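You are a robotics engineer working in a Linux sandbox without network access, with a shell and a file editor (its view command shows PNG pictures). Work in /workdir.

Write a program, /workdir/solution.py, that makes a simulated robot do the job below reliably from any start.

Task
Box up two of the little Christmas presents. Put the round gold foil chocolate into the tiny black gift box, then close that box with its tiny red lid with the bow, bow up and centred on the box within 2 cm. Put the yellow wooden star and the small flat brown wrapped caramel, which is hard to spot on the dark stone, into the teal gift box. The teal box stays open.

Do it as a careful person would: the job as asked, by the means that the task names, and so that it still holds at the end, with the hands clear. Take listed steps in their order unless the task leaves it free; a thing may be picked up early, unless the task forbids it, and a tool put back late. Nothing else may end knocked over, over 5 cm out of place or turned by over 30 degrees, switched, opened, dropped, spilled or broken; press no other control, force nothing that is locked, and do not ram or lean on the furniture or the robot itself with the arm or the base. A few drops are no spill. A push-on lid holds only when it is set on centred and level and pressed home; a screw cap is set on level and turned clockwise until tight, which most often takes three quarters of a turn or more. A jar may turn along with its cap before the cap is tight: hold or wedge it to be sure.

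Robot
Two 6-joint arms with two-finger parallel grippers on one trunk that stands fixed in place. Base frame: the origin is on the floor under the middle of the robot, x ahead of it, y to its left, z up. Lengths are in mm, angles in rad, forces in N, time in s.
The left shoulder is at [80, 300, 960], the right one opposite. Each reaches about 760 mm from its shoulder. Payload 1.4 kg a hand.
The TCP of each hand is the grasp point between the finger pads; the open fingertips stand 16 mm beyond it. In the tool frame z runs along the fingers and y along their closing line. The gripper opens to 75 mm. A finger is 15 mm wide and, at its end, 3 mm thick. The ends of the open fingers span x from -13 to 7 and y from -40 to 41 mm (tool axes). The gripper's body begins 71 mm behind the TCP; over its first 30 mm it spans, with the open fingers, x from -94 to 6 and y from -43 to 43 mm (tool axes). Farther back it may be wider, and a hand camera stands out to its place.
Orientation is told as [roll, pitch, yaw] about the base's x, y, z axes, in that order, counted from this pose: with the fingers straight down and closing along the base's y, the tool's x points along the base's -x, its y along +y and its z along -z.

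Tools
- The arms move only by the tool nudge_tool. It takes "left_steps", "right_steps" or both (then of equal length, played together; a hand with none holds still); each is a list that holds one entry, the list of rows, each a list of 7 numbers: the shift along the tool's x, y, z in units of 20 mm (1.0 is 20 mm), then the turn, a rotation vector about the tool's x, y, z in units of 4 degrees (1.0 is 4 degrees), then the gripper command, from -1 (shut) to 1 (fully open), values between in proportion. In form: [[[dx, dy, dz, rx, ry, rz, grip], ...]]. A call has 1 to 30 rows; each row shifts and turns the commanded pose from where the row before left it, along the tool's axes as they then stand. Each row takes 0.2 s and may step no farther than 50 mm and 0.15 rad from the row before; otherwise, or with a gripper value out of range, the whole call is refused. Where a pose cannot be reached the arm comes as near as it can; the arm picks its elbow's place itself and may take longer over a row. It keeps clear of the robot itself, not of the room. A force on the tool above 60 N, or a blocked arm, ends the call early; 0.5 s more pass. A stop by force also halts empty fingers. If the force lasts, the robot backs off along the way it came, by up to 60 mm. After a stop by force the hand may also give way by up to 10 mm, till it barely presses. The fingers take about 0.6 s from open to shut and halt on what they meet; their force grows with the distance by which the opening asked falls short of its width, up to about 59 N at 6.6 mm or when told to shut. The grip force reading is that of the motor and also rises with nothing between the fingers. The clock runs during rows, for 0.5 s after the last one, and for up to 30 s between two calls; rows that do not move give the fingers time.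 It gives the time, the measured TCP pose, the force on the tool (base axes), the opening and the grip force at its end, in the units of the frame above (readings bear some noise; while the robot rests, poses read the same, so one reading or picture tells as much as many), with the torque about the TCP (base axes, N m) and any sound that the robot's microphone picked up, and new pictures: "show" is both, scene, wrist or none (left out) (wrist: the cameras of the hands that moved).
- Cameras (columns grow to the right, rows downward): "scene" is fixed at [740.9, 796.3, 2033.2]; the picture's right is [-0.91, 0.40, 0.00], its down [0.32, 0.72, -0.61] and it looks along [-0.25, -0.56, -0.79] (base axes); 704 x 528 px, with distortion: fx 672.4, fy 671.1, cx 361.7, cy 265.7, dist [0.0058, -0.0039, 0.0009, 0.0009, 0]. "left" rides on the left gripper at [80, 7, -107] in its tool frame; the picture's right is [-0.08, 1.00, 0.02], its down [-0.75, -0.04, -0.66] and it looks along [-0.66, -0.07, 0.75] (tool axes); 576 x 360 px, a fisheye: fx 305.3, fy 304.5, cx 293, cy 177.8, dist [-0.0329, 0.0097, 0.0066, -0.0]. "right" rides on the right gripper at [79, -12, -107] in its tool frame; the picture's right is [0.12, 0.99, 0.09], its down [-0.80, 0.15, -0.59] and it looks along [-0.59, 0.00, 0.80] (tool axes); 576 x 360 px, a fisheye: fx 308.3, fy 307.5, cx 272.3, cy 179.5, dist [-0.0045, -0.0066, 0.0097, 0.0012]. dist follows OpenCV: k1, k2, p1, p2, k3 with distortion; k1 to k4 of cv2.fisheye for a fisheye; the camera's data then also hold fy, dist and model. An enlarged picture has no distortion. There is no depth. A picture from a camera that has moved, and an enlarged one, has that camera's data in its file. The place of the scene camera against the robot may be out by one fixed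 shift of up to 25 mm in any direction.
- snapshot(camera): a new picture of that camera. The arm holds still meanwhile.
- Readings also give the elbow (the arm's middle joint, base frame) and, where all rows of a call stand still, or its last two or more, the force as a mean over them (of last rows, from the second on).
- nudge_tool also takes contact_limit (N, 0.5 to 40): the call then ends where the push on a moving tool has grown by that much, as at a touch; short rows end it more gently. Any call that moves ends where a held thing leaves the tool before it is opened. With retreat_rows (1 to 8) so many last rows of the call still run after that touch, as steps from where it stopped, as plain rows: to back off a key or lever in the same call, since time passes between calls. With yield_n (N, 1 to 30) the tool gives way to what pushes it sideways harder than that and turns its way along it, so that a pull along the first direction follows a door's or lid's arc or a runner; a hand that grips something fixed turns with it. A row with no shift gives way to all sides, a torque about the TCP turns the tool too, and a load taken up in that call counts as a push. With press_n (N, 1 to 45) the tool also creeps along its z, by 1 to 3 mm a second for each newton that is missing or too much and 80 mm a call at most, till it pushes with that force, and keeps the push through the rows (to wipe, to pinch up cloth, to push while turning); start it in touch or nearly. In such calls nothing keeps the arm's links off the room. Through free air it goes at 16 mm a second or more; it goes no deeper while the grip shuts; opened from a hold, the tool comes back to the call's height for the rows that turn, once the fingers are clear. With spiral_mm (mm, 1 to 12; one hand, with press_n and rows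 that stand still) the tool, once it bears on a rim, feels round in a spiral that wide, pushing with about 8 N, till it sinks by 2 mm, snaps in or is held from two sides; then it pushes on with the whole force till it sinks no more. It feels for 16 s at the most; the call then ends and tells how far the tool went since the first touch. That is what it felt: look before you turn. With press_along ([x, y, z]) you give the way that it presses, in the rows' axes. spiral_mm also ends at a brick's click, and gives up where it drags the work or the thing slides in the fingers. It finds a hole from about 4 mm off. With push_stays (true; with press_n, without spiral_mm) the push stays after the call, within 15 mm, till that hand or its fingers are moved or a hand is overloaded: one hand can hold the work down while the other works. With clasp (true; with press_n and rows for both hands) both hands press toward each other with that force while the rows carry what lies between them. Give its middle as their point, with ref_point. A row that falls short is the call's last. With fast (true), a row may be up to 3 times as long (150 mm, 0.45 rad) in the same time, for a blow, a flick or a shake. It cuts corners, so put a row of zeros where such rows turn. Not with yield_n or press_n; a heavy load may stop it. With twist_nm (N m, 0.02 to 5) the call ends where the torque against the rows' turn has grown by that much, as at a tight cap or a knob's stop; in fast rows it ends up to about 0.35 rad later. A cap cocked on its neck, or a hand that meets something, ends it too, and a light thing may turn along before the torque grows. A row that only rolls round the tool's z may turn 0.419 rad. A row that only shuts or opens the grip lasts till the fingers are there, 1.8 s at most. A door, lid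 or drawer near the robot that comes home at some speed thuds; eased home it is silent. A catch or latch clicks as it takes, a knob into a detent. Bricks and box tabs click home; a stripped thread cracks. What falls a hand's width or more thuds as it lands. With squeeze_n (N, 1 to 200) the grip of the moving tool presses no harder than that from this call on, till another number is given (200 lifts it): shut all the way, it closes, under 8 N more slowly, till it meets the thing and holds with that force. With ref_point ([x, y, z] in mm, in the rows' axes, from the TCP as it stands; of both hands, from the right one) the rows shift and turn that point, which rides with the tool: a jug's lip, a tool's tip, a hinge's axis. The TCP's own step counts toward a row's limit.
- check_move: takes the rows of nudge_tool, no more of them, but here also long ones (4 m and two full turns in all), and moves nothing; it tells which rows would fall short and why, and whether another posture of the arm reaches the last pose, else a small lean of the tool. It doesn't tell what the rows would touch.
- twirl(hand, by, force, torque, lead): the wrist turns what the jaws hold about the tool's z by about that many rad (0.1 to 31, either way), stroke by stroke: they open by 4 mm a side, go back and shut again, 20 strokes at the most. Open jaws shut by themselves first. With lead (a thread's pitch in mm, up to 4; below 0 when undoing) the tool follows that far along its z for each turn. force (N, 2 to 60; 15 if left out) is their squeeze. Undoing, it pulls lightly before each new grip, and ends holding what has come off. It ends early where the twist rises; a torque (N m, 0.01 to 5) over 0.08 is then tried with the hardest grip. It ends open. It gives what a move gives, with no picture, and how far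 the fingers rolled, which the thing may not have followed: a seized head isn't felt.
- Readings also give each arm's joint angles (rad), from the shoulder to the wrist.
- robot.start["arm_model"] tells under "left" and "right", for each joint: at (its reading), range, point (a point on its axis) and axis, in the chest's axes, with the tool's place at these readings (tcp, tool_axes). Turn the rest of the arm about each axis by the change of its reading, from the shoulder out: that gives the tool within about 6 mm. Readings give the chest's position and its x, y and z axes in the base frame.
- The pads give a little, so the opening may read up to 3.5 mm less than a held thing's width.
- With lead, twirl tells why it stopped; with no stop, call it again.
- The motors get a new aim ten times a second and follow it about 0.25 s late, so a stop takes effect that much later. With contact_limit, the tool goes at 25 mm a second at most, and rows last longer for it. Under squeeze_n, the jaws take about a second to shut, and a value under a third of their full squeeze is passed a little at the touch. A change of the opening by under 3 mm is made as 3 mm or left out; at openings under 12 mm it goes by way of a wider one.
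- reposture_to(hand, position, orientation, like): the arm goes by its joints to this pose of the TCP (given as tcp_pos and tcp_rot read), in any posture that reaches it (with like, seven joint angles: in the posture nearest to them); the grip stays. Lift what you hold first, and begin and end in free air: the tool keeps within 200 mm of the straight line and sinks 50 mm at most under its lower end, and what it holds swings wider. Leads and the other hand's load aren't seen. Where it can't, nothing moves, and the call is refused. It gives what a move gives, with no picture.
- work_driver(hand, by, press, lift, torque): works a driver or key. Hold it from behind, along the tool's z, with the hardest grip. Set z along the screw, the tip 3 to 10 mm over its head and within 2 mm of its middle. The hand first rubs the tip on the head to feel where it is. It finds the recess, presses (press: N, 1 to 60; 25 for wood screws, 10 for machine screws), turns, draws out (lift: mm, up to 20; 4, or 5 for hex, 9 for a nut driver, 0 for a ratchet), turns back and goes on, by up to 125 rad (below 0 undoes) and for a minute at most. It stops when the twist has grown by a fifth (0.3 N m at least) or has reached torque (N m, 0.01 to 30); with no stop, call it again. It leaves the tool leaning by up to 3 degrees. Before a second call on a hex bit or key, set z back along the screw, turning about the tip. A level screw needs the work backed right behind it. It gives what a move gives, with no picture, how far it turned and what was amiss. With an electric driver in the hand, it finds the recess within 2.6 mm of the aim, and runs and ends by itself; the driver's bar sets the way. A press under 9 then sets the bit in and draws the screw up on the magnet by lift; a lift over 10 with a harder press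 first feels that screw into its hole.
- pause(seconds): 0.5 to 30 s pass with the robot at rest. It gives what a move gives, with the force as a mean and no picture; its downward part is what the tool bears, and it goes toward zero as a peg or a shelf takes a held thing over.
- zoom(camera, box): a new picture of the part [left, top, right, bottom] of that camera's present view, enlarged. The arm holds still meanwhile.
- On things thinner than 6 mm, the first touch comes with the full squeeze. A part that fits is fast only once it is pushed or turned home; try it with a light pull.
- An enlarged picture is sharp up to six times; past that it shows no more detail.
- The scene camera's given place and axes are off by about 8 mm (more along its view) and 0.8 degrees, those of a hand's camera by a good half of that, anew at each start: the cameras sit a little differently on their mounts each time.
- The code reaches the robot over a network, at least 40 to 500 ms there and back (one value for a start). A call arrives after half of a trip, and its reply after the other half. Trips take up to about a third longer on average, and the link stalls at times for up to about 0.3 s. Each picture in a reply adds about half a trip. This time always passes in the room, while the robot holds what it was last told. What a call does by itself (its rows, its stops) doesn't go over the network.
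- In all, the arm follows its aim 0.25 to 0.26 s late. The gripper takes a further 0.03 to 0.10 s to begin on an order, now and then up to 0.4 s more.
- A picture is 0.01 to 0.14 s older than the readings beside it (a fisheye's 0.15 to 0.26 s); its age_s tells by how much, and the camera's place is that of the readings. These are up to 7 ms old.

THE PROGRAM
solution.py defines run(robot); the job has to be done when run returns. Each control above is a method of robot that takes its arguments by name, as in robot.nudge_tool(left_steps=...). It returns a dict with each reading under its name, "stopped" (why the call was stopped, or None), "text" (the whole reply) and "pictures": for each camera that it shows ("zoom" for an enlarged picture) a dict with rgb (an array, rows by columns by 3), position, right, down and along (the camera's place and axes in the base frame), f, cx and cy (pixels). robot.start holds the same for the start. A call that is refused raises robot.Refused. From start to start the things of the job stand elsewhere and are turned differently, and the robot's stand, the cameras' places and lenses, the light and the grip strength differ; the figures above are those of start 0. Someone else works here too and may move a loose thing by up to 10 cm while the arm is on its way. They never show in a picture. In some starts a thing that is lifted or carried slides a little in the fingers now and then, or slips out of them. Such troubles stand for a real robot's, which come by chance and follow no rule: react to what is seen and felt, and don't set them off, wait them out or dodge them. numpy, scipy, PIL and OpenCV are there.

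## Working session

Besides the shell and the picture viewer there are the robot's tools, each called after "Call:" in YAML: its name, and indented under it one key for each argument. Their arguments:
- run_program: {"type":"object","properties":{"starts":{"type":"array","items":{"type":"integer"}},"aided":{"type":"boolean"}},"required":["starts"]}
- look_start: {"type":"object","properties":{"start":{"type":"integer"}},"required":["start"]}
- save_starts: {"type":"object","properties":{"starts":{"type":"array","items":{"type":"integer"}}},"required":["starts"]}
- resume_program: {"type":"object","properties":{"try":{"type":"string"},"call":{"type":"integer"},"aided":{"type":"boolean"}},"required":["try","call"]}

Start 0 reads:
time_s: 0.0
left_tcp_pos: [305.6, 299.8, 1033.2]
left_tcp_rot: [0.007, -0.002, -0.01]
left_ft_force: [-0.3, -0.2, -0.5]
left_moment: [-0.02, 0.02, -0.01]
left_finger_gap: 75.0
left_grip_force: 0.0
left_joint angles: [0.005, 0.084, 0.0, 1.525, 1.531, 1.578, -0.003]
left_elbow: [102.0, 300.0, 1223.1]
right_tcp_pos: [234.0, -460.6, 1034.0]
right_tcp_rot: [0.002, 0.014, -0.007]
right_ft_force: [0.8, 0.6, 0.8]
right_moment: [-0.01, -0.04, 0.0]
right_finger_gap: 75.0
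right_grip_force: 0.0
right_joint angles: [-0.632, 0.026, 0.0, 1.587, 1.541, 1.578, -0.623]
right_elbow: [82.1, -316.0, 1224.0]
chest position: [0.0, -0.2, 960.1]
chest axes: [[1.0, 0.0, 0.0], [0.0, 1.0, 0.0], [0.0, 0.0, 1.0]]
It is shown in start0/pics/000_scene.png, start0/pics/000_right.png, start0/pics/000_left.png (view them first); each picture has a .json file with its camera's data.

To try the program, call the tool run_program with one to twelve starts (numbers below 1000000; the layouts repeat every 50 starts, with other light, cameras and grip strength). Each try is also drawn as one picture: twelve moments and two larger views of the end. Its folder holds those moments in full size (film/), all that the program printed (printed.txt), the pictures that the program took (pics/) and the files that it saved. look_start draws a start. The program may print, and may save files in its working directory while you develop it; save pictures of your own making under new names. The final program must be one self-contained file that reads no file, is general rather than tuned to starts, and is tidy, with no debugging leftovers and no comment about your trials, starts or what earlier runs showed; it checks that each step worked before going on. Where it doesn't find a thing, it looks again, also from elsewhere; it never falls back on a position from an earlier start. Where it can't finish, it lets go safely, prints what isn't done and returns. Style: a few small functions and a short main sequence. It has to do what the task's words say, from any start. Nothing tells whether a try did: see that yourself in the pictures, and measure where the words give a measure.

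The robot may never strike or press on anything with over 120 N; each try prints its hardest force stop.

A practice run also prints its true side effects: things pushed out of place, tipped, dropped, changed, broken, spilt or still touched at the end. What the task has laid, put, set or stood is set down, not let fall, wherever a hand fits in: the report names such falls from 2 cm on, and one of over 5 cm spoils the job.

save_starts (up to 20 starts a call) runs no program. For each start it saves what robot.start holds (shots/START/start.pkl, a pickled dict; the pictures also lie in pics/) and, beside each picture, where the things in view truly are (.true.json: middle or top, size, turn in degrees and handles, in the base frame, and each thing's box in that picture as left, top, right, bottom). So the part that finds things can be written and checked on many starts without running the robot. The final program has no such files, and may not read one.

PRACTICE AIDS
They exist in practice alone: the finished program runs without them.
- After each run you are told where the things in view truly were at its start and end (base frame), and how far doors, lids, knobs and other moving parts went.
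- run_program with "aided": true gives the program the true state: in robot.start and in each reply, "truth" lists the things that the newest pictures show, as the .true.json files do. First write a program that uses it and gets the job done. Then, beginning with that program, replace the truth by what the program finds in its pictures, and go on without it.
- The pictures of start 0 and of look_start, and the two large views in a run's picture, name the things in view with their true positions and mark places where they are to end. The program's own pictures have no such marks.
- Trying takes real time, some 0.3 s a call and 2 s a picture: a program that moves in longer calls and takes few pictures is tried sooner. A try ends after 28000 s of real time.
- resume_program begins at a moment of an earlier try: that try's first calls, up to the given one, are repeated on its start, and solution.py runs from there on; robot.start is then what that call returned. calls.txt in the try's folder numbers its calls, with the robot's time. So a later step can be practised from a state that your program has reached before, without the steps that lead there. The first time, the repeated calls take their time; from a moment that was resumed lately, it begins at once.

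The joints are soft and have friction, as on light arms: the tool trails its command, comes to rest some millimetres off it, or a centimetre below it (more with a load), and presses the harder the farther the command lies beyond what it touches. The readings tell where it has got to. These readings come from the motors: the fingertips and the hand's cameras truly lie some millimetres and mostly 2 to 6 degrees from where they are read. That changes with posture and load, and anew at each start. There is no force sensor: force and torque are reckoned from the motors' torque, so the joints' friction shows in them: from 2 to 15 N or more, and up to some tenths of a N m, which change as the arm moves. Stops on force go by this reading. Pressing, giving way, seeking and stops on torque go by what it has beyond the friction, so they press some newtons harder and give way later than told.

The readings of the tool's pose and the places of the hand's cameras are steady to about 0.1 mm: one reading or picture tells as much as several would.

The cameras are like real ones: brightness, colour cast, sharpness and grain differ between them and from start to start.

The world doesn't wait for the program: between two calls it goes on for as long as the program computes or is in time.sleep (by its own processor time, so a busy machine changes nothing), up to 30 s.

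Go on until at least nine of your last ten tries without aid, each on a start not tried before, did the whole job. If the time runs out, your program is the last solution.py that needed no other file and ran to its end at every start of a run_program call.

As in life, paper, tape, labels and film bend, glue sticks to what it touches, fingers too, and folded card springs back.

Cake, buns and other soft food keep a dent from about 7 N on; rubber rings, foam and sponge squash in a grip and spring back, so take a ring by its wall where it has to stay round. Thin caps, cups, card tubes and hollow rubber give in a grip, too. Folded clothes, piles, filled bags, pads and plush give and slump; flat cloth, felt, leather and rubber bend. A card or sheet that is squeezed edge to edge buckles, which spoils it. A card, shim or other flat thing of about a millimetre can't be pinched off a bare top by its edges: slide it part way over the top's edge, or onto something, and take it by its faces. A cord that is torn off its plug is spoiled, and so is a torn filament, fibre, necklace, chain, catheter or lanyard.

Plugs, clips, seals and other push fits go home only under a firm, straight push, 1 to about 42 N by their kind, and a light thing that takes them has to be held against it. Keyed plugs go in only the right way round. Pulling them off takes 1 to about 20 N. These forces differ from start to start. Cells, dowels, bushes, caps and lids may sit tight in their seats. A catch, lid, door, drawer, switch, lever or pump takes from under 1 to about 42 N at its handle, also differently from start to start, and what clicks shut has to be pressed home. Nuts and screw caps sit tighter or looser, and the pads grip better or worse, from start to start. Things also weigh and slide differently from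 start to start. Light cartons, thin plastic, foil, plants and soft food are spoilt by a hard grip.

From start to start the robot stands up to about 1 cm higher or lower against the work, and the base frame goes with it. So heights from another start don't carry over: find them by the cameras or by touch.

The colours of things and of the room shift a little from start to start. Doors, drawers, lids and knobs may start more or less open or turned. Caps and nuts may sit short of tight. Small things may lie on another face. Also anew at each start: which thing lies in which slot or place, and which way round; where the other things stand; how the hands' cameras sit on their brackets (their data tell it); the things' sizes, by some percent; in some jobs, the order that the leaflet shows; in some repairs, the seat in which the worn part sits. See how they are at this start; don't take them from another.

```bash
cd /workdir; ls -laR . | head -50; cat start0/pics/*.json; nproc; free -g; python3 -c "import cv2, numpy, scipy; print(cv2.__version__, numpy.__version__, scipy.__version__)"; pip list 2>/dev/null
```

```text
.:
total 16
drwxr-xr-x  4 agent agent 4096 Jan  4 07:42 .
drwxr-xr-x 22 root  root  4096 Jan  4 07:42 ..
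drwxr-xr-x  2 agent agent 4096 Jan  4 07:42 pics
drwxr-xr-x  3 agent agent 4096 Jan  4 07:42 start0

./pics:
total 8
drwxr-xr-x 2 agent agent 4096 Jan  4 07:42 .
drwxr-xr-x 4 agent agent 4096 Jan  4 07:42 ..

./start0:
total 12
drwxr-xr-x 3 agent agent 4096 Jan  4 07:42 .
drwxr-xr-x 4 agent agent 4096 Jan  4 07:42 ..
drwxr-xr-x 2 agent agent 4096 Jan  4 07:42 pics

./start0/pics:
total 1036
drwxr-xr-x 2 agent agent   4096 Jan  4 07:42 .
drwxr-xr-x 3 agent agent   4096 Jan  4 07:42 ..
-rw-r--r-- 1 agent agent    272 Jan  1  1970 000_left.json
-rw-r--r-- 1 agent agent 266013 Jan  1  1970 000_left.png
-rw-r--r-- 1 agent agent    273 Jan  1  1970 000_right.json
-rw-r--r-- 1 agent agent 242897 Jan  1  1970 000_right.png
-rw-r--r-- 1 agent agent    274 Jan  1  1970 000_scene.json
-rw-r--r-- 1 agent agent 526918 Jan  1  1970 000_scene.png
{"position": [226.3, 307.2, 1140.3], "right": [0.0853, 0.9962, -0.0135], "down": [0.7488, -0.0551, 0.6605], "along": [0.6573, -0.0666, -0.7507], "f": 305.3, "cx": 293.0, "cy": 177.8, "fy": 304.5, "dist": [-0.0329, 0.0097, 0.0066, -0.0], "model": "fisheye", "age_s": 0.239}{"position": [155.4, -471.9, 1141.8], "right": [-0.1154, 0.99, -0.0813], "down": [0.8035, 0.1412, 0.5783], "along": [0.5839, 0.0014, -0.8118], "f": 308.3, "cx": 272.3, "cy": 179.5, "fy": 307.5, "dist": [-0.0045, -0.0066, 0.0097, 0.0012], "model": "fisheye", "age_s": 0.223}{"position": [740.9, 796.3, 2033.2], "right": [-0.9146, 0.4044, 0.0], "down": [0.3205, 0.7248, -0.6098], "along": [-0.2466, -0.5577, -0.7925], "f": 672.4, "cx": 361.7, "cy": 265.7, "fy": 671.1, "dist": [0.0058, -0.0039, 0.0009, 0.0009, 0], "model": "radial", "age_s": 0.033}2
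               total        used        free      shared  buff/cache   available
Mem:               3           0           3           0           0           3
Swap:              0           0           0
4.12.0 2.3.5 1.16.1
```

View /workdir/start0/pics/000_scene.png

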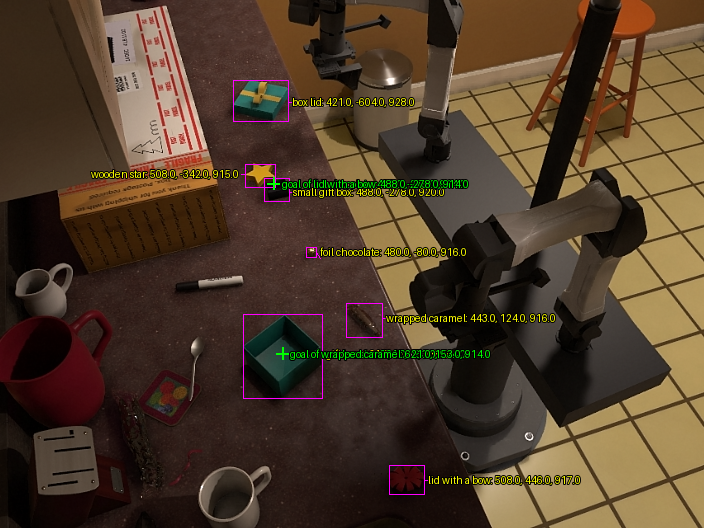

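View /workdir/start0/pics/000_right.png

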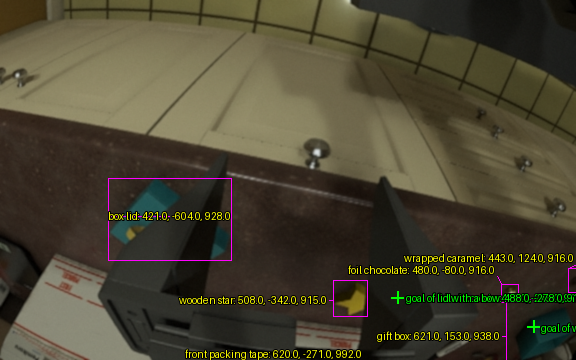

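View /workdir/start0/pics/000_left.png

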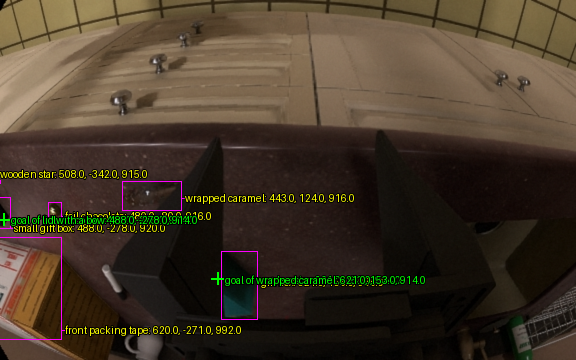

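Call:
save_starts:
  starts: [0,1,2,3,4,5,6,7,8,9,10,11,12,13,14,15,16,17,18,19]

```text
shots/0: start.pkl, pics/000_scene.true.json, pics/000_right.true.json, pics/000_left.true.json
shots/1: start.pkl, pics/000_scene.true.json, pics/000_right.true.json, pics/000_left.true.json
shots/2: start.pkl, pics/000_scene.true.json, pics/000_right.true.json, pics/000_left.true.json
shots/3: start.pkl, pics/000_scene.true.json, pics/000_right.true.json, pics/000_left.true.json
shots/4: start.pkl, pics/000_scene.true.json, pics/000_right.true.json, pics/000_left.true.json
shots/5: start.pkl, pics/000_scene.true.json, pics/000_right.true.json, pics/000_left.true.json
shots/6: start.pkl, pics/000_scene.true.json, pics/000_right.true.json, pics/000_left.true.json
shots/7: start.pkl, pics/000_scene.true.json, pics/000_right.true.json, pics/000_left.true.json
shots/8: start.pkl, pics/000_scene.true.json, pics/000_right.true.json, pics/000_left.true.json
shots/9: start.pkl, pics/000_scene.true.json, pics/000_right.true.json, pics/000_left.true.json
shots/10: start.pkl, pics/000_scene.true.json, pics/000_right.true.json, pics/000_left.true.json
shots/11: start.pkl, pics/000_scene.true.json, pics/000_right.true.json, pics/000_left.true.json
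shots/12: start.pkl, pics/000_scene.true.json, pics/000_right.true.json, pics/000_left.true.json
shots/13: start.pkl, pics/000_scene.true.json, pics/000_right.true.json, pics/000_left.true.json
shots/14: start.pkl, pics/000_scene.true.json, pics/000_right.true.json, pics/000_left.true.json
shots/15: start.pkl, pics/000_scene.true.json, pics/000_right.true.json, pics/000_left.true.json
shots/16: start.pkl, pics/000_scene.true.json, pics/000_right.true.json, pics/000_left.true.json
shots/17: start.pkl, pics/000_scene.true.json, pics/000_right.true.json, pics/000_left.true.json
shots/18: start.pkl, pics/000_scene.true.json, pics/000_right.true.json, pics/000_left.true.json
shots/19: start.pkl, pics/000_scene.true.json, pics/000_right.true.json, pics/000_left.true.json
```

```bash
cd /workdir; ls -R shots/0; cat shots/0/pics/000_scene.true.json; echo; python3 -c "
import pickle,numpy as np
d=pickle.load(open('shots/0/start.pkl','rb'))
for k,v in d.items():
    if k=='pictures':
        for c,p in v.items():
            print(c,{a:(b.shape if hasattr(b,'shape') and a=='rgb' else b) for a,b in p.items()})
    else: print(k,repr(v))
"
```

```text
shots/0:
pics
start.pkl

shots/0/pics:
000_left.json
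000_left.png
000_left.true.json
000_right.json
000_right.png
000_right.true.json
000_scene.json
000_scene.png
000_scene.true.json
{"time_s": 0.0, "things": [{"name": "foil chocolate", "centre": [480.0, -80.0, 916.0], "size": [23.0, 24.0, 18.0], "yaw": 161.0, "tilt": 0, "foot_top_z": [907.0, 924.0], "box": [306, 247, 316, 257]}, {"name": "small gift box", "centre": [488.0, -278.0, 920.0], "size": [48.0, 34.0, 27.0], "yaw": 175.0, "tilt": 0, "foot_top_z": [907.0, 934.0], "box": [264, 178, 289, 201]}, {"name": "lid with a bow", "centre": [508.0, 446.0, 917.0], "size": [58.0, 44.0, 20.0], "yaw": -14.0, "tilt": 0, "foot_top_z": [907.0, 927.0], "box": [389, 465, 424, 494]}, {"name": "wooden star", "centre": [508.0, -342.0, 915.0], "size": [72.0, 69.0, 16.0], "yaw": -27.0, "tilt": 0, "foot_top_z": [907.0, 923.0], "box": [245, 164, 275, 187]}, {"name": "gift box", "centre": [621.0, 153.0, 938.0], "size": [101.0, 101.0, 62.0], "yaw": 111.0, "tilt": 0, "foot_top_z": [907.0, 969.0], "box": [243, 314, 322, 398]}, {"name": "wrapped caramel", "centre": [443.0, 124.0, 916.0], "size": [42.0, 94.0, 19.0], "yaw": 32.0, "tilt": 0, "foot_top_z": [907.0, 926.0], "box": [346, 303, 382, 337]}, {"name": "box lid", "centre": [421.0, -604.0, 928.0], "size": [108.0, 108.0, 42.0], "yaw": -131.0, "tilt": 0, "foot_top_z": [907.0, 949.0], "box": [233, 80, 288, 121]}, {"name": "front packing tape", "centre": [620.0, -271.0, 992.0], "size": [48.0, 169.0, 0.0], "yaw": -95.0, "tilt": 90, "foot_top_z": [908.0, 1076.0]}]}
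stopped None
text 'time_s: 0.0\nleft_tcp_pos: [305.6, 299.8, 1033.2]\nleft_tcp_rot: [0.007, -0.002, -0.01]\nleft_ft_force: [-0.3, -0.2, -0.5]\nleft_moment: [-0.02, 0.02, -0.01]\nleft_finger_gap: 75.0\nleft_grip_force: 0.0\nleft_joint angles: [0.005, 0.084, 0.0, 1.525, 1.531, 1.578, -0.003]\nleft_elbow: [102.0, 300.0, 1223.1]\nright_tcp_pos: [234.0, -460.6, 1034.0]\nright_tcp_rot: [0.002, 0.014, -0.007]\nright_ft_force: [0.8, 0.6, 0.8]\nright_moment: [-0.01, -0.04, 0.0]\nright_finger_gap: 75.0\nright_grip_force: 0.0\nright_joint angles: [-0.632, 0.026, 0.0, 1.587, 1.541, 1.578, -0.623]\nright_elbow: [82.1, -316.0, 1224.0]\nchest position: [0.0, -0.2, 960.1]\nchest axes: [[1.0, 0.0, 0.0], [0.0, 1.0, 0.0], [0.0, 0.0, 1.0]]'
time_s 0.0
left_tcp_pos [305.6, 299.8, 1033.2]
left_tcp_rot [0.007, -0.002, -0.01]
left_ft_force [-0.3, -0.2, -0.5]
left_moment [-0.02, 0.02, -0.01]
left_finger_gap 75.0
left_grip_force 0.0
left_joint angles [0.005, 0.084, 0.0, 1.525, 1.531, 1.578, -0.003]
left_elbow [102.0, 300.0, 1223.1]
right_tcp_pos [234.0, -460.6, 1034.0]
right_tcp_rot [0.002, 0.014, -0.007]
right_ft_force [0.8, 0.6, 0.8]
right_moment [-0.01, -0.04, 0.0]
right_finger_gap 75.0
right_grip_force 0.0
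right_joint angles [-0.632, 0.026, 0.0, 1.587, 1.541, 1.578, -0.623]
right_elbow [82.1, -316.0, 1224.0]
chest position [0.0, -0.2, 960.1]
chest axes [[1.0, 0.0, 0.0], [0.0, 1.0, 0.0], [0.0, 0.0, 1.0]]
scene {'position': array([ 740.9,  796.3, 2033.2]), 'right': array([-0.9146,  0.4044,  0.    ]), 'down': array([ 0.3205,  0.7248, -0.6098]), 'along': array([-0.2466, -0.5577, -0.7925]), 'f': 672.4, 'cx': 361.7, 'cy': 265.7, 'fy': 671.1, 'dist': array([ 0.0058, -0.0039,  0.0009,  0.0009,  0.    ]), 'model': 'radial', 'age_s': 0.033, 'rgb': (528, 704, 3)}
right {'position': array([ 155.4, -471.9, 1141.8]), 'right': array([-0.1154,  0.99  , -0.0813]), 'down': array([0.8035, 0.1412, 0.5783]), 'along': array([ 0.5839,  0.0014, -0.8118]), 'f': 308.3, 'cx': 272.3, 'cy': 179.5, 'fy': 307.5, 'dist': array([-0.0045, -0.0066,  0.0097,  0.0012]), 'model': 'fisheye', 'age_s': 0.223, 'rgb': (360, 576, 3)}
left {'position': array([ 226.3,  307.2, 1140.3]), 'right': array([ 0.0853,  0.9962, -0.0135]), 'down': array([ 0.7488, -0.0551,  0.6605]), 'along': array([ 0.6573, -0.0666, -0.7507]), 'f': 305.3, 'cx': 293.0, 'cy': 177.8, 'fy': 304.5, 'dist': array([-0.0329,  0.0097,  0.0066, -0.    ]), 'model': 'fisheye', 'age_s': 0.239, 'rgb': (360, 576, 3)}
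arm_model {'left': {'at': [0.00593, 0.0829, 0.0, 1.52612, 1.53013, 1.57725, -0.00419], 'range': [[-2.58309, 3.01942], [-1.53589, 2.05949], [0.0, 0.0], [0.03491, 3.05433], [-1.53589, 1.53589], [0.03491, 3.10669], [-2.05949, 2.05949]], 'point': [[60.0, 300.0, -40.9], [80.0, 299.9, 0.0], [80.0, 299.9, 0.0], [101.9, 299.7, 263.1], [349.0, 298.3, 313.7], [388.7, 298.1, 239.8], [349.3, 298.5, 204.4]], 'axis': [[0.0, 0.0, -1.0], [0.0059, 1.0, 0.0], [0.0, 0.0, 0.0], [0.0059, 1.0, 0.0], [0.0059, 1.0, 0.0], [1.0, -0.0059, 0.0025], [-0.0025, -0.0065, 1.0]], 'slides': [False, False, False, False, False, False, False], 'tcp': [305.6, 299.8, 73.3], 'tool_axes': [[-0.9999, 0.01, -0.0024], [0.01, 0.9999, 0.0065], [0.0025, 0.0065, -1.0]]}, 'right': {'at': [-0.63181, 0.02531, 0.0, 1.58703, 1.542, 1.5769, -0.62396], 'range': [[-2.58309, 3.01942], [-1.53589, 2.05949], [0.0, 0.0], [0.03491, 3.05433], [-1.53589, 1.53589], [0.03491, 3.10669], [-2.05949, 2.05949]], 'point': [[60.0, -300.0, -40.9], [76.2, -311.8, 0.0], [76.2, -311.8, 0.0], [81.6, -315.7, 263.9], [281.1, -461.8, 313.7], [312.2, -484.6, 239.2], [279.8, -461.2, 204.4]], 'axis': [[0.0, 0.0, 1.0], [0.5906, 0.807, 0.0], [0.0, 0.0, 0.0], [0.5906, 0.807, 0.0], [0.5906, 0.807, 0.0], [-0.8069, 0.5905, 0.0127], [-0.0139, 0.0025, -0.9999]], 'slides': [False, False, False, False, False, False, False], 'tcp': [234.0, -460.5, 74.0], 'tool_axes': [[-0.9999, 0.0078, 0.0139], [0.0079, 1.0, 0.0024], [-0.0139, 0.0025, -0.9999]]}}
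```

Call:
save_starts:
  starts: [20,21,22,23,24,25,26,27,28,29,30,31,32,33,34,35,36,37,38,39]

```text
shots/20: start.pkl, pics/000_scene.true.json, pics/000_right.true.json, pics/000_left.true.json
shots/21: start.pkl, pics/000_scene.true.json, pics/000_right.true.json, pics/000_left.true.json
shots/22: start.pkl, pics/000_scene.true.json, pics/000_right.true.json, pics/000_left.true.json
shots/23: start.pkl, pics/000_scene.true.json, pics/000_right.true.json, pics/000_left.true.json
shots/24: start.pkl, pics/000_scene.true.json, pics/000_right.true.json, pics/000_left.true.json
shots/25: start.pkl, pics/000_scene.true.json, pics/000_right.true.json, pics/000_left.true.json
shots/26: start.pkl, pics/000_scene.true.json, pics/000_right.true.json, pics/000_left.true.json
shots/27: start.pkl, pics/000_scene.true.json, pics/000_right.true.json, pics/000_left.true.json
shots/28: start.pkl, pics/000_scene.true.json, pics/000_right.true.json, pics/000_left.true.json
shots/29: start.pkl, pics/000_scene.true.json, pics/000_right.true.json, pics/000_left.true.json
shots/30: start.pkl, pics/000_scene.true.json, pics/000_right.true.json, pics/000_left.true.json
shots/31: start.pkl, pics/000_scene.true.json, pics/000_right.true.json, pics/000_left.true.json
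shots/32: start.pkl, pics/000_scene.true.json, pics/000_right.true.json, pics/000_left.true.json
shots/33: start.pkl, pics/000_scene.true.json, pics/000_right.true.json, pics/000_left.true.json
shots/34: start.pkl, pics/000_scene.true.json, pics/000_right.true.json, pics/000_left.true.json
shots/35: start.pkl, pics/000_scene.true.json, pics/000_right.true.json, pics/000_left.true.json
shots/36: start.pkl, pics/000_scene.true.json, pics/000_right.true.json, pics/000_left.true.json
shots/37: start.pkl, pics/000_scene.true.json, pics/000_right.true.json, pics/000_left.true.json
shots/38: start.pkl, pics/000_scene.true.json, pics/000_right.true.json, pics/000_left.true.json
shots/39: start.pkl, pics/000_scene.true.json, pics/000_right.true.json, pics/000_left.true.json
```

```bash
cd /workdir; mkdir -p dev view; cat > dev/tab.py <<'E'
import json,pickle,numpy as np,sys,glob
ss=sorted(int(p.split('/')[1]) for p in glob.glob('shots/*'))
T={}
for s in ss:
    t={}
    for c in ['scene','left','right']:
        for x in json.load(open(f'shots/{s}/pics/000_{c}.true.json'))['things']:
            if x['name'] not in t: t[x['name']]=x; x['cam']=c
    T[s]=t
names=sorted({n for t in T.values() for n in t})
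print(names)
for n in ['foil chocolate','small gift box','lid with a bow','wooden star','gift box','wrapped caramel','box lid']:
    print(n)
    for s in ss[:20]:
        x=T[s].get(n)
        print(' ',s,x and (x['centre'],x['size'],x['yaw'],x['tilt'],x['foot_top_z'][0],x['cam'] if x['cam']!='scene' else ''))
for s in ss[:20]:
    d=pickle.load(open(f'shots/{s}/start.pkl','rb'))
    p=d['pictures']['scene']
    print(s,d['left_tcp_pos'],d['right_tcp_pos'],p['position'],p['along'],p['f'],p['rgb'].shape)
E
python3 dev/tab.py | sed 's/\.0//g'
```

```text
['box lid', 'foil chocolate', 'front packing tape', 'gift box', 'lid with a bow', 'marker cap', 'marker pen', 'mug', 'plastic cup', 'small gift box', 'teaspoon', 'top kitchen chest drawer', 'wooden star', 'wrapped caramel']
foil chocolate
  0 ([480, -80, 916], [23, 24, 18], 161, 0, 907, '')
  1 ([714, -298, 925], [23, 24, 18], -177, 0, 916, '')
  2 ([488, -154, 925], [23, 24, 18], 132, 0, 916, '')
  3 ([530, -177, 919], [23, 24, 18], -47, 0, 911, '')
  4 ([404, -180, 920], [23, 24, 18], -55, 0, 912, '')
  5 ([685, -152, 921], [23, 24, 18], -40, 0, 913, '')
  6 ([571, -342, 909], [23, 24, 18], 16, 0, 901, '')
  7 ([616, -69, 924], [23, 24, 18], 41, 0, 915, '')
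  8 ([501, -145, 916], [23, 24, 18], -64, 0, 907, '')
  9 ([530, -28, 925], [23, 24, 18], -8, 0, 916, '')
  10 ([496, 6, 920], [23, 24, 18], 29, 0, 911, '')
  11 ([604, 6, 924], [23, 24, 18], -18, 0, 915, '')
  12 ([532, -98, 927], [23, 24, 18], -41, 0, 918, '')
  13 ([555, -206, 919], [23, 24, 18], 67, 0, 910, '')
  14 ([579, -162, 910], [23, 24, 18], 95, 0, 901, '')
  15 ([425, 28, 926], [23, 24, 18], -58, 0, 917, '')
  16 ([617, -149, 927], [23, 24, 18], -132, 0, 919, '')
  17 ([587, -144, 919], [23, 24, 18], -49, 0, 910, '')
  18 ([616, 96, 923], [23, 24, 18], -103, 0, 915, '')
  19 ([498, -40, 920], [23, 24, 18], -50, 0, 911, '')
small gift box
  0 ([488, -278, 920], [48, 34, 27], 175, 0, 907, '')
  1 ([603, -65, 930], [48, 34, 27], 114, 0, 916, '')
  2 ([495, -269, 930], [48, 34, 27], 74, 0, 916, '')
  3 ([498, -419, 924], [48, 34, 27], 139, 0, 911, '')
  4 ([521, -283, 925], [48, 34, 27], -154, 0, 912, '')
  5 ([713, -365, 926], [48, 34, 27], -33, 0, 913, '')
  6 ([425, -180, 914], [48, 34, 27], -49, 0, 901, '')
  7 ([501, -324, 929], [48, 34, 27], 143, 0, 915, '')
  8 ([496, -301, 921], [48, 34, 27], 163, 0, 907, '')
  9 ([525, -146, 930], [48, 34, 27], 61, 0, 916, '')
  10 ([625, -299, 925], [48, 34, 27], -151, 0, 911, '')
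  11 ([499, -344, 928], [48, 34, 27], 40, 0, 915, '')
  12 ([442, -182, 932], [48, 34, 27], -146, 0, 918, '')
  13 ([657, -79, 923], [48, 34, 27], -124, 0, 910, '')
  14 ([571, -349, 915], [48, 34, 27], 177, 0, 901, '')
  15 ([618, -302, 931], [48, 34, 27], -118, 0, 917, '')
  16 ([546, -246, 932], [48, 34, 27], 140, 0, 919, '')
  17 ([479, -389, 924], [48, 34, 27], -130, 0, 910, '')
  18 ([524, -42, 928], [48, 34, 27], 74, 0, 915, '')
  19 ([546, -321, 925], [48, 34, 27], 10, 0, 911, '')
lid with a bow
  0 ([508, 446, 917], [58, 44, 20], -14, 0, 907, '')
  1 ([659, -400, 926], [58, 44, 20], -34, 0, 916, '')
  2 ([582, -159, 926], [58, 44, 20], -53, 0, 916, '')
  3 ([442, -177, 920], [58, 44, 20], 48, 0, 911, '')
  4 ([587, -178, 921], [58, 44, 20], 49, 0, 912, '')
  5 ([507, 252, 922], [58, 44, 20], -118, 0, 913, '')
  6 ([414, 192, 910], [58, 44, 20], 23, 0, 901, '')
  7 ([650, -211, 925], [58, 44, 20], 91, 0, 915, '')
  8 ([485, 329, 917], [58, 44, 20], -137, 0, 907, '')
  9 ([615, -416, 926], [58, 44, 20], 40, 0, 916, '')
  10 ([593, -217, 921], [58, 44, 20], -66, 0, 911, '')
  11 ([668, -138, 925], [58, 44, 20], -103, 0, 915, '')
  12 ([580, -349, 928], [58, 44, 20], -81, 0, 918, '')
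  13 ([519, -402, 920], [58, 44, 20], 146, 0, 910, '')
  14 ([710, -285, 911], [58, 44, 20], -79, 0, 901, '')
  15 ([586, -82, 927], [58, 44, 20], 143, 0, 917, '')
  16 ([495, 305, 928], [58, 44, 20], 43, 0, 919, '')
  17 ([413, 328, 920], [58, 44, 20], -63, 0, 910, '')
  18 ([536, 260, 924], [58, 44, 20], 177, 0, 915, '')
  19 ([486, 253, 921], [58, 44, 20], 121, 0, 911, '')
wooden star
  0 ([508, -342, 915], [72, 69, 16], -27, 0, 907, '')
  1 ([569, 319, 924], [72, 69, 16], 111, 0, 916, '')
  2 ([677, 332, 924], [72, 69, 16], -57, 0, 916, '')
  3 ([445, 259, 919], [72, 69, 16], 51, 0, 911, '')
  4 ([511, 327, 920], [72, 69, 16], 117, 0, 912, '')
  5 ([559, -246, 921], [72, 69, 16], 46, 0, 913, '')
  6 ([539, -399, 909], [72, 69, 16], 21, 0, 901, '')
  7 ([530, 306, 923], [72, 69, 16], 0, 0, 915, '')
  8 ([423, -242, 915], [72, 69, 16], 37, 0, 907, '')
  9 ([638, 358, 924], [72, 69, 16], -129, 0, 916, '')
  10 ([507, 322, 919], [72, 69, 16], 68, 0, 911, '')
  11 ([521, 373, 923], [72, 69, 16], -172, 0, 915, '')
  12 ([426, 303, 926], [72, 69, 16], 135, 0, 918, '')
  13 ([547, 307, 918], [72, 69, 16], -6, 0, 910, '')
  14 ([558, 305, 909], [72, 69, 16], 95, 0, 901, '')
  15 ([519, 422, 925], [72, 69, 16], -72, 0, 917, '')
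  16 ([452, -309, 927], [72, 69, 16], 68, 0, 919, '')
  17 ([401, -53, 918], [72, 69, 16], 109, 0, 910, '')
  18 ([648, -329, 923], [72, 69, 16], -24, 0, 915, '')
  19 ([722, -270, 919], [72, 69, 16], -51, 0, 911, '')
gift box
  0 ([621, 153, 938], [101, 101, 62], 111, 0, 907, '')
  1 ([696, 118, 947], [101, 101, 62], 14, 0, 916, '')
  2 ([556, 210, 947], [101, 101, 62], -34, 0, 916, '')
  3 ([487, 126, 942], [101, 101, 62], 76, 0, 911, '')
  4 ([603, 95, 943], [101, 101, 62], -172, 0, 912, '')
  5 ([713, 144, 944], [101, 101, 62], 4, 0, 913, '')
  6 ([635, 60, 932], [101, 101, 62], -7, 0, 901, '')
  7 ([692, 225, 946], [101, 101, 62], 83, 0, 915, '')
  8 ([494, 214, 938], [101, 101, 62], -21, 0, 907, '')
  9 ([606, 216, 947], [101, 101, 62], 13, 0, 916, '')
  10 ([566, 180, 942], [101, 101, 62], -145, 0, 911, '')
  11 ([588, 244, 946], [101, 101, 62], 57, 0, 915, '')
  12 ([597, 100, 949], [101, 101, 62], 14, 0, 918, '')
  13 ([702, 64, 941], [101, 101, 62], -2, 0, 910, '')
  14 ([612, 148, 932], [101, 101, 62], -32, 0, 901, '')
  15 ([602, 165, 948], [101, 101, 62], 0, 0, 917, '')
  16 ([633, 166, 950], [101, 101, 62], 23, 0, 919, '')
  17 ([589, 223, 941], [101, 101, 62], -158, 0, 910, '')
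  18 ([718, 260, 946], [101, 101, 62], 150, 0, 915, '')
  19 ([696, 87, 942], [101, 101, 62], -73, 0, 911, '')
wrapped caramel
  0 ([443, 124, 916], [42, 94, 19], 32, 0, 907, '')
  1 ([525, 126, 926], [42, 94, 19], -39, 0, 916, '')
  2 ([587, -28, 926], [42, 94, 19], 101, 0, 916, '')
  3 ([516, -48, 920], [42, 94, 19], 66, 0, 911, '')
  4 ([414, 141, 921], [42, 94, 19], 5, 0, 912, '')
  5 ([518, 8, 922], [42, 94, 19], -142, 0, 913, '')
  6 ([419, -88, 910], [42, 94, 19], -170, 0, 901, '')
  7 ([529, 182, 925], [42, 94, 19], -102, 0, 915, '')
  8 ([427, 77, 917], [42, 94, 19], 1, 0, 907, '')
  9 ([514, 62, 926], [42, 94, 19], 105, 0, 916, '')
  10 ([569, -49, 921], [42, 94, 19], -173, 0, 911, '')
  11 ([478, 51, 924], [42, 94, 19], 162, 0, 915, '')
  12 ([440, 144, 928], [42, 94, 19], 60, 0, 918, '')
  13 ([533, -57, 919], [42, 94, 19], -19, 0, 910, '')
  14 ([527, 6, 911], [42, 94, 19], -14, 0, 901, '')
  15 ([477, 96, 927], [42, 94, 19], -138, 0, 917, '')
  16 ([465, 84, 928], [42, 94, 19], 142, 0, 919, '')
  17 ([403, 238, 920], [42, 94, 19], 86, 0, 910, '')
  18 ([516, 91, 924], [42, 94, 19], 157, 0, 915, '')
  19 ([563, -42, 921], [42, 94, 19], 144, 0, 911, '')
box lid
  0 ([421, -604, 928], [108, 108, 42], -131, 0, 907, '')
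  1 None
  2 ([580, -636, 937], [108, 108, 42], -88, 0, 916, '')
  3 None
  4 ([559, -657, 933], [108, 108, 42], -116, 0, 912, '')
  5 None
  6 None
  7 ([530, -560, 936], [108, 108, 42], -71, 0, 915, '')
  8 ([470, -646, 928], [108, 108, 42], -135, 0, 907, '')
  9 ([590, -685, 937], [108, 108, 42], -97, 0, 916, '')
  10 None
  11 None
  12 ([518, -688, 939], [108, 108, 42], -66, 0, 918, '')
  13 ([539, -692, 931], [108, 108, 42], -95, 0, 910, '')
  14 None
  15 ([629, -556, 938], [108, 108, 42], -111, 0, 917, '')
  16 None
  17 ([489, -658, 931], [108, 108, 42], -127, 0, 910, '')
  18 ([632, -557, 936], [108, 108, 42], -147, 0, 915, '')
  19 None
0 [305.6, 299.8, 1033.2] [234, -460.6, 1034] [ 740.9  796.3 2033.2] [-0.2466 -0.5577 -0.7925] 672.4 (528, 704, 3)
1 [306.2, 299.7, 885.3] [396.8, -298.6, 884.6] [ 779.  -569.6 1727.5] [-0.2415  0.5442 -0.8035] 471.6 (528, 704, 3)
2 [393.4, 303.1, 888.1] [307, -300, 884.6] [ 378.9 -482.  1733.9] [ 0381  0.5903 -0.8063] 546.8 (528, 704, 3)
3 [306.1, 300.8, 884.8] [301.1, -245.9, 884.3] [ 623.4  617.  1536.6] [-0.3686 -0.711  -0.5989] 582.8 (528, 704, 3)
4 [300.7, 245.8, 886.1] [306.5, -302.9, 884.6] [ 901.9  613.4 1945.8] [-0.4376 -0.4795 -0.7606] 722.5 (528, 704, 3)
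5 [306.8, 299.6, 885.1] [396.5, -301.4, 884.6] [ 425.1  777.2 1967.8] [ 073  -0.6699 -0.7389] 738.2 (528, 704, 3)
6 [308.4, 300.1, 885.8] [305.5, -302.6, 884.2] [ 462.3  508.3 1688.9] [-057  -0.6732 -0.7372] 598.9 (528, 704, 3)
7 [397.9, 302.5, 885.8] [306.5, -300.6, 884.7] [ 273.7 -597.2 1632.2] [ 0.2421  0.6732 -0.6987] 566.4 (528, 704, 3)
8 [236.5, 462.8, 1034.4] [299.7, -244.8, 884.2] [ 803.7  418.1 1729.7] [-0.4224 -0.4784 -0.7699] 586.7 (528, 704, 3)
9 [397.5, 299.6, 886.3] [399.6, -299.9, 885.8] [ 922.9  467.5 1683.8] [-0.4785 -0.4599 -0.7481] 575.7 (528, 704, 3)
10 [394.9, 300.3, 892.1] [305.9, -300.6, 884.5] [ 974.3  378.5 1634. ] [-0.605  -0.4172 -0.6782] 622.8 (528, 704, 3)
11 [307.4, 301.3, 884.8] [305.1, -300.2, 884.1] [ 331.8  515.6 1771.2] [ 0.1173 -0.5572 -0.822 ] 469.1 (528, 704, 3)
12 [302.8, 300.9, 888.1] [308.3, -297.7, 884.9] [ 547.2 -576.4 1703.3] [-0.1797  0.5777 -0.7962] 475.2 (528, 704, 3)
13 [398.3, 301.4, 885.8] [397.3, -302.4, 884.1] [1107.5  385.6 1533.5] [-0.6914 -0.4351 -0.5768] 737 (528, 704, 3)
14 [396.6, 298.7, 885] [396.8, -301.3, 884.3] [ 767.8  428.1 1720.7] [-0.3809 -0.4719 -0.7952] 538.8 (528, 704, 3)
15 [237.7, 461.3, 1033.5] [306.3, -300.3, 884.5] [ 531.8 -584.4 1677.9] [-0.1293  0.6507 -0.7483] 502.7 (528, 704, 3)
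16 [302.3, 300.3, 896] [301.6, -244.9, 884.8] [ 835.1  290.9 1715.4] [-0.4762 -0.3747 -0.7955] 617.5 (528, 704, 3)
17 [237.5, 464.1, 1035.1] [306.8, -302.9, 884.5] [ 409.2 -501.5 1792.1] [-0323  0.4816 -0.8758] 489.7 (528, 704, 3)
18 [394.3, 299.4, 887.3] [396.5, -301.1, 884.1] [ 158.4 -837.1 1843. ] [ 0.3016  0.6452 -0.7019] 729.7 (528, 704, 3)
19 [307, 299.3, 886.1] [394.3, -300.6, 885.2] [ 299.2  657.5 1549.1] [ 0.2134 -0.7783 -0.5906] 571.3 (528, 704, 3)
```

```bash
cd /workdir; cat > dev/mont.py <<'E'
import sys,cv2,numpy as np
def mont(ims,cols,path,scale=1.0,labels=None):
    ims=[cv2.imread(i) if isinstance(i,str) else i for i in ims]
    ims=[cv2.resize(i,None,fx=scale,fy=scale,interpolation=cv2.INTER_AREA if scale<1 else cv2.INTER_CUBIC) for i in ims]
    h=max(i.shape[0] for i in ims);w=max(i.shape[1] for i in ims)
    rows=(len(ims)+cols-1)//cols
    M=np.zeros((rows*h,cols*w,3),np.uint8)
    for k,i in enumerate(ims):
        y,x=k//cols*h,k%cols*w
        M[y:y+i.shape[0],x:x+i.shape[1]]=i
        if labels: cv2.putText(M,str(labels[k]),(x+3,y+14),0,0.5,(0,255,0),1)
    cv2.imwrite(path,M)
if __name__=='__main__':
    fs=sys.argv[4:]
    mont(fs,int(sys.argv[2]),sys.argv[1],float(sys.argv[3]),[f.replace('/pics','').replace('shots/','').replace('tries/','')[-28:-4] for f in fs])
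E
python3 dev/mont.py view/a.png 2 1 shots/{1,2,3,4,5,6}/pics/000_scene.png;python3 dev/mont.py view/b.png 3 0.8 shots/{7,8,9,10,11,12,13,18,19}/pics/000_scene.png
```

```text
(no output)
```

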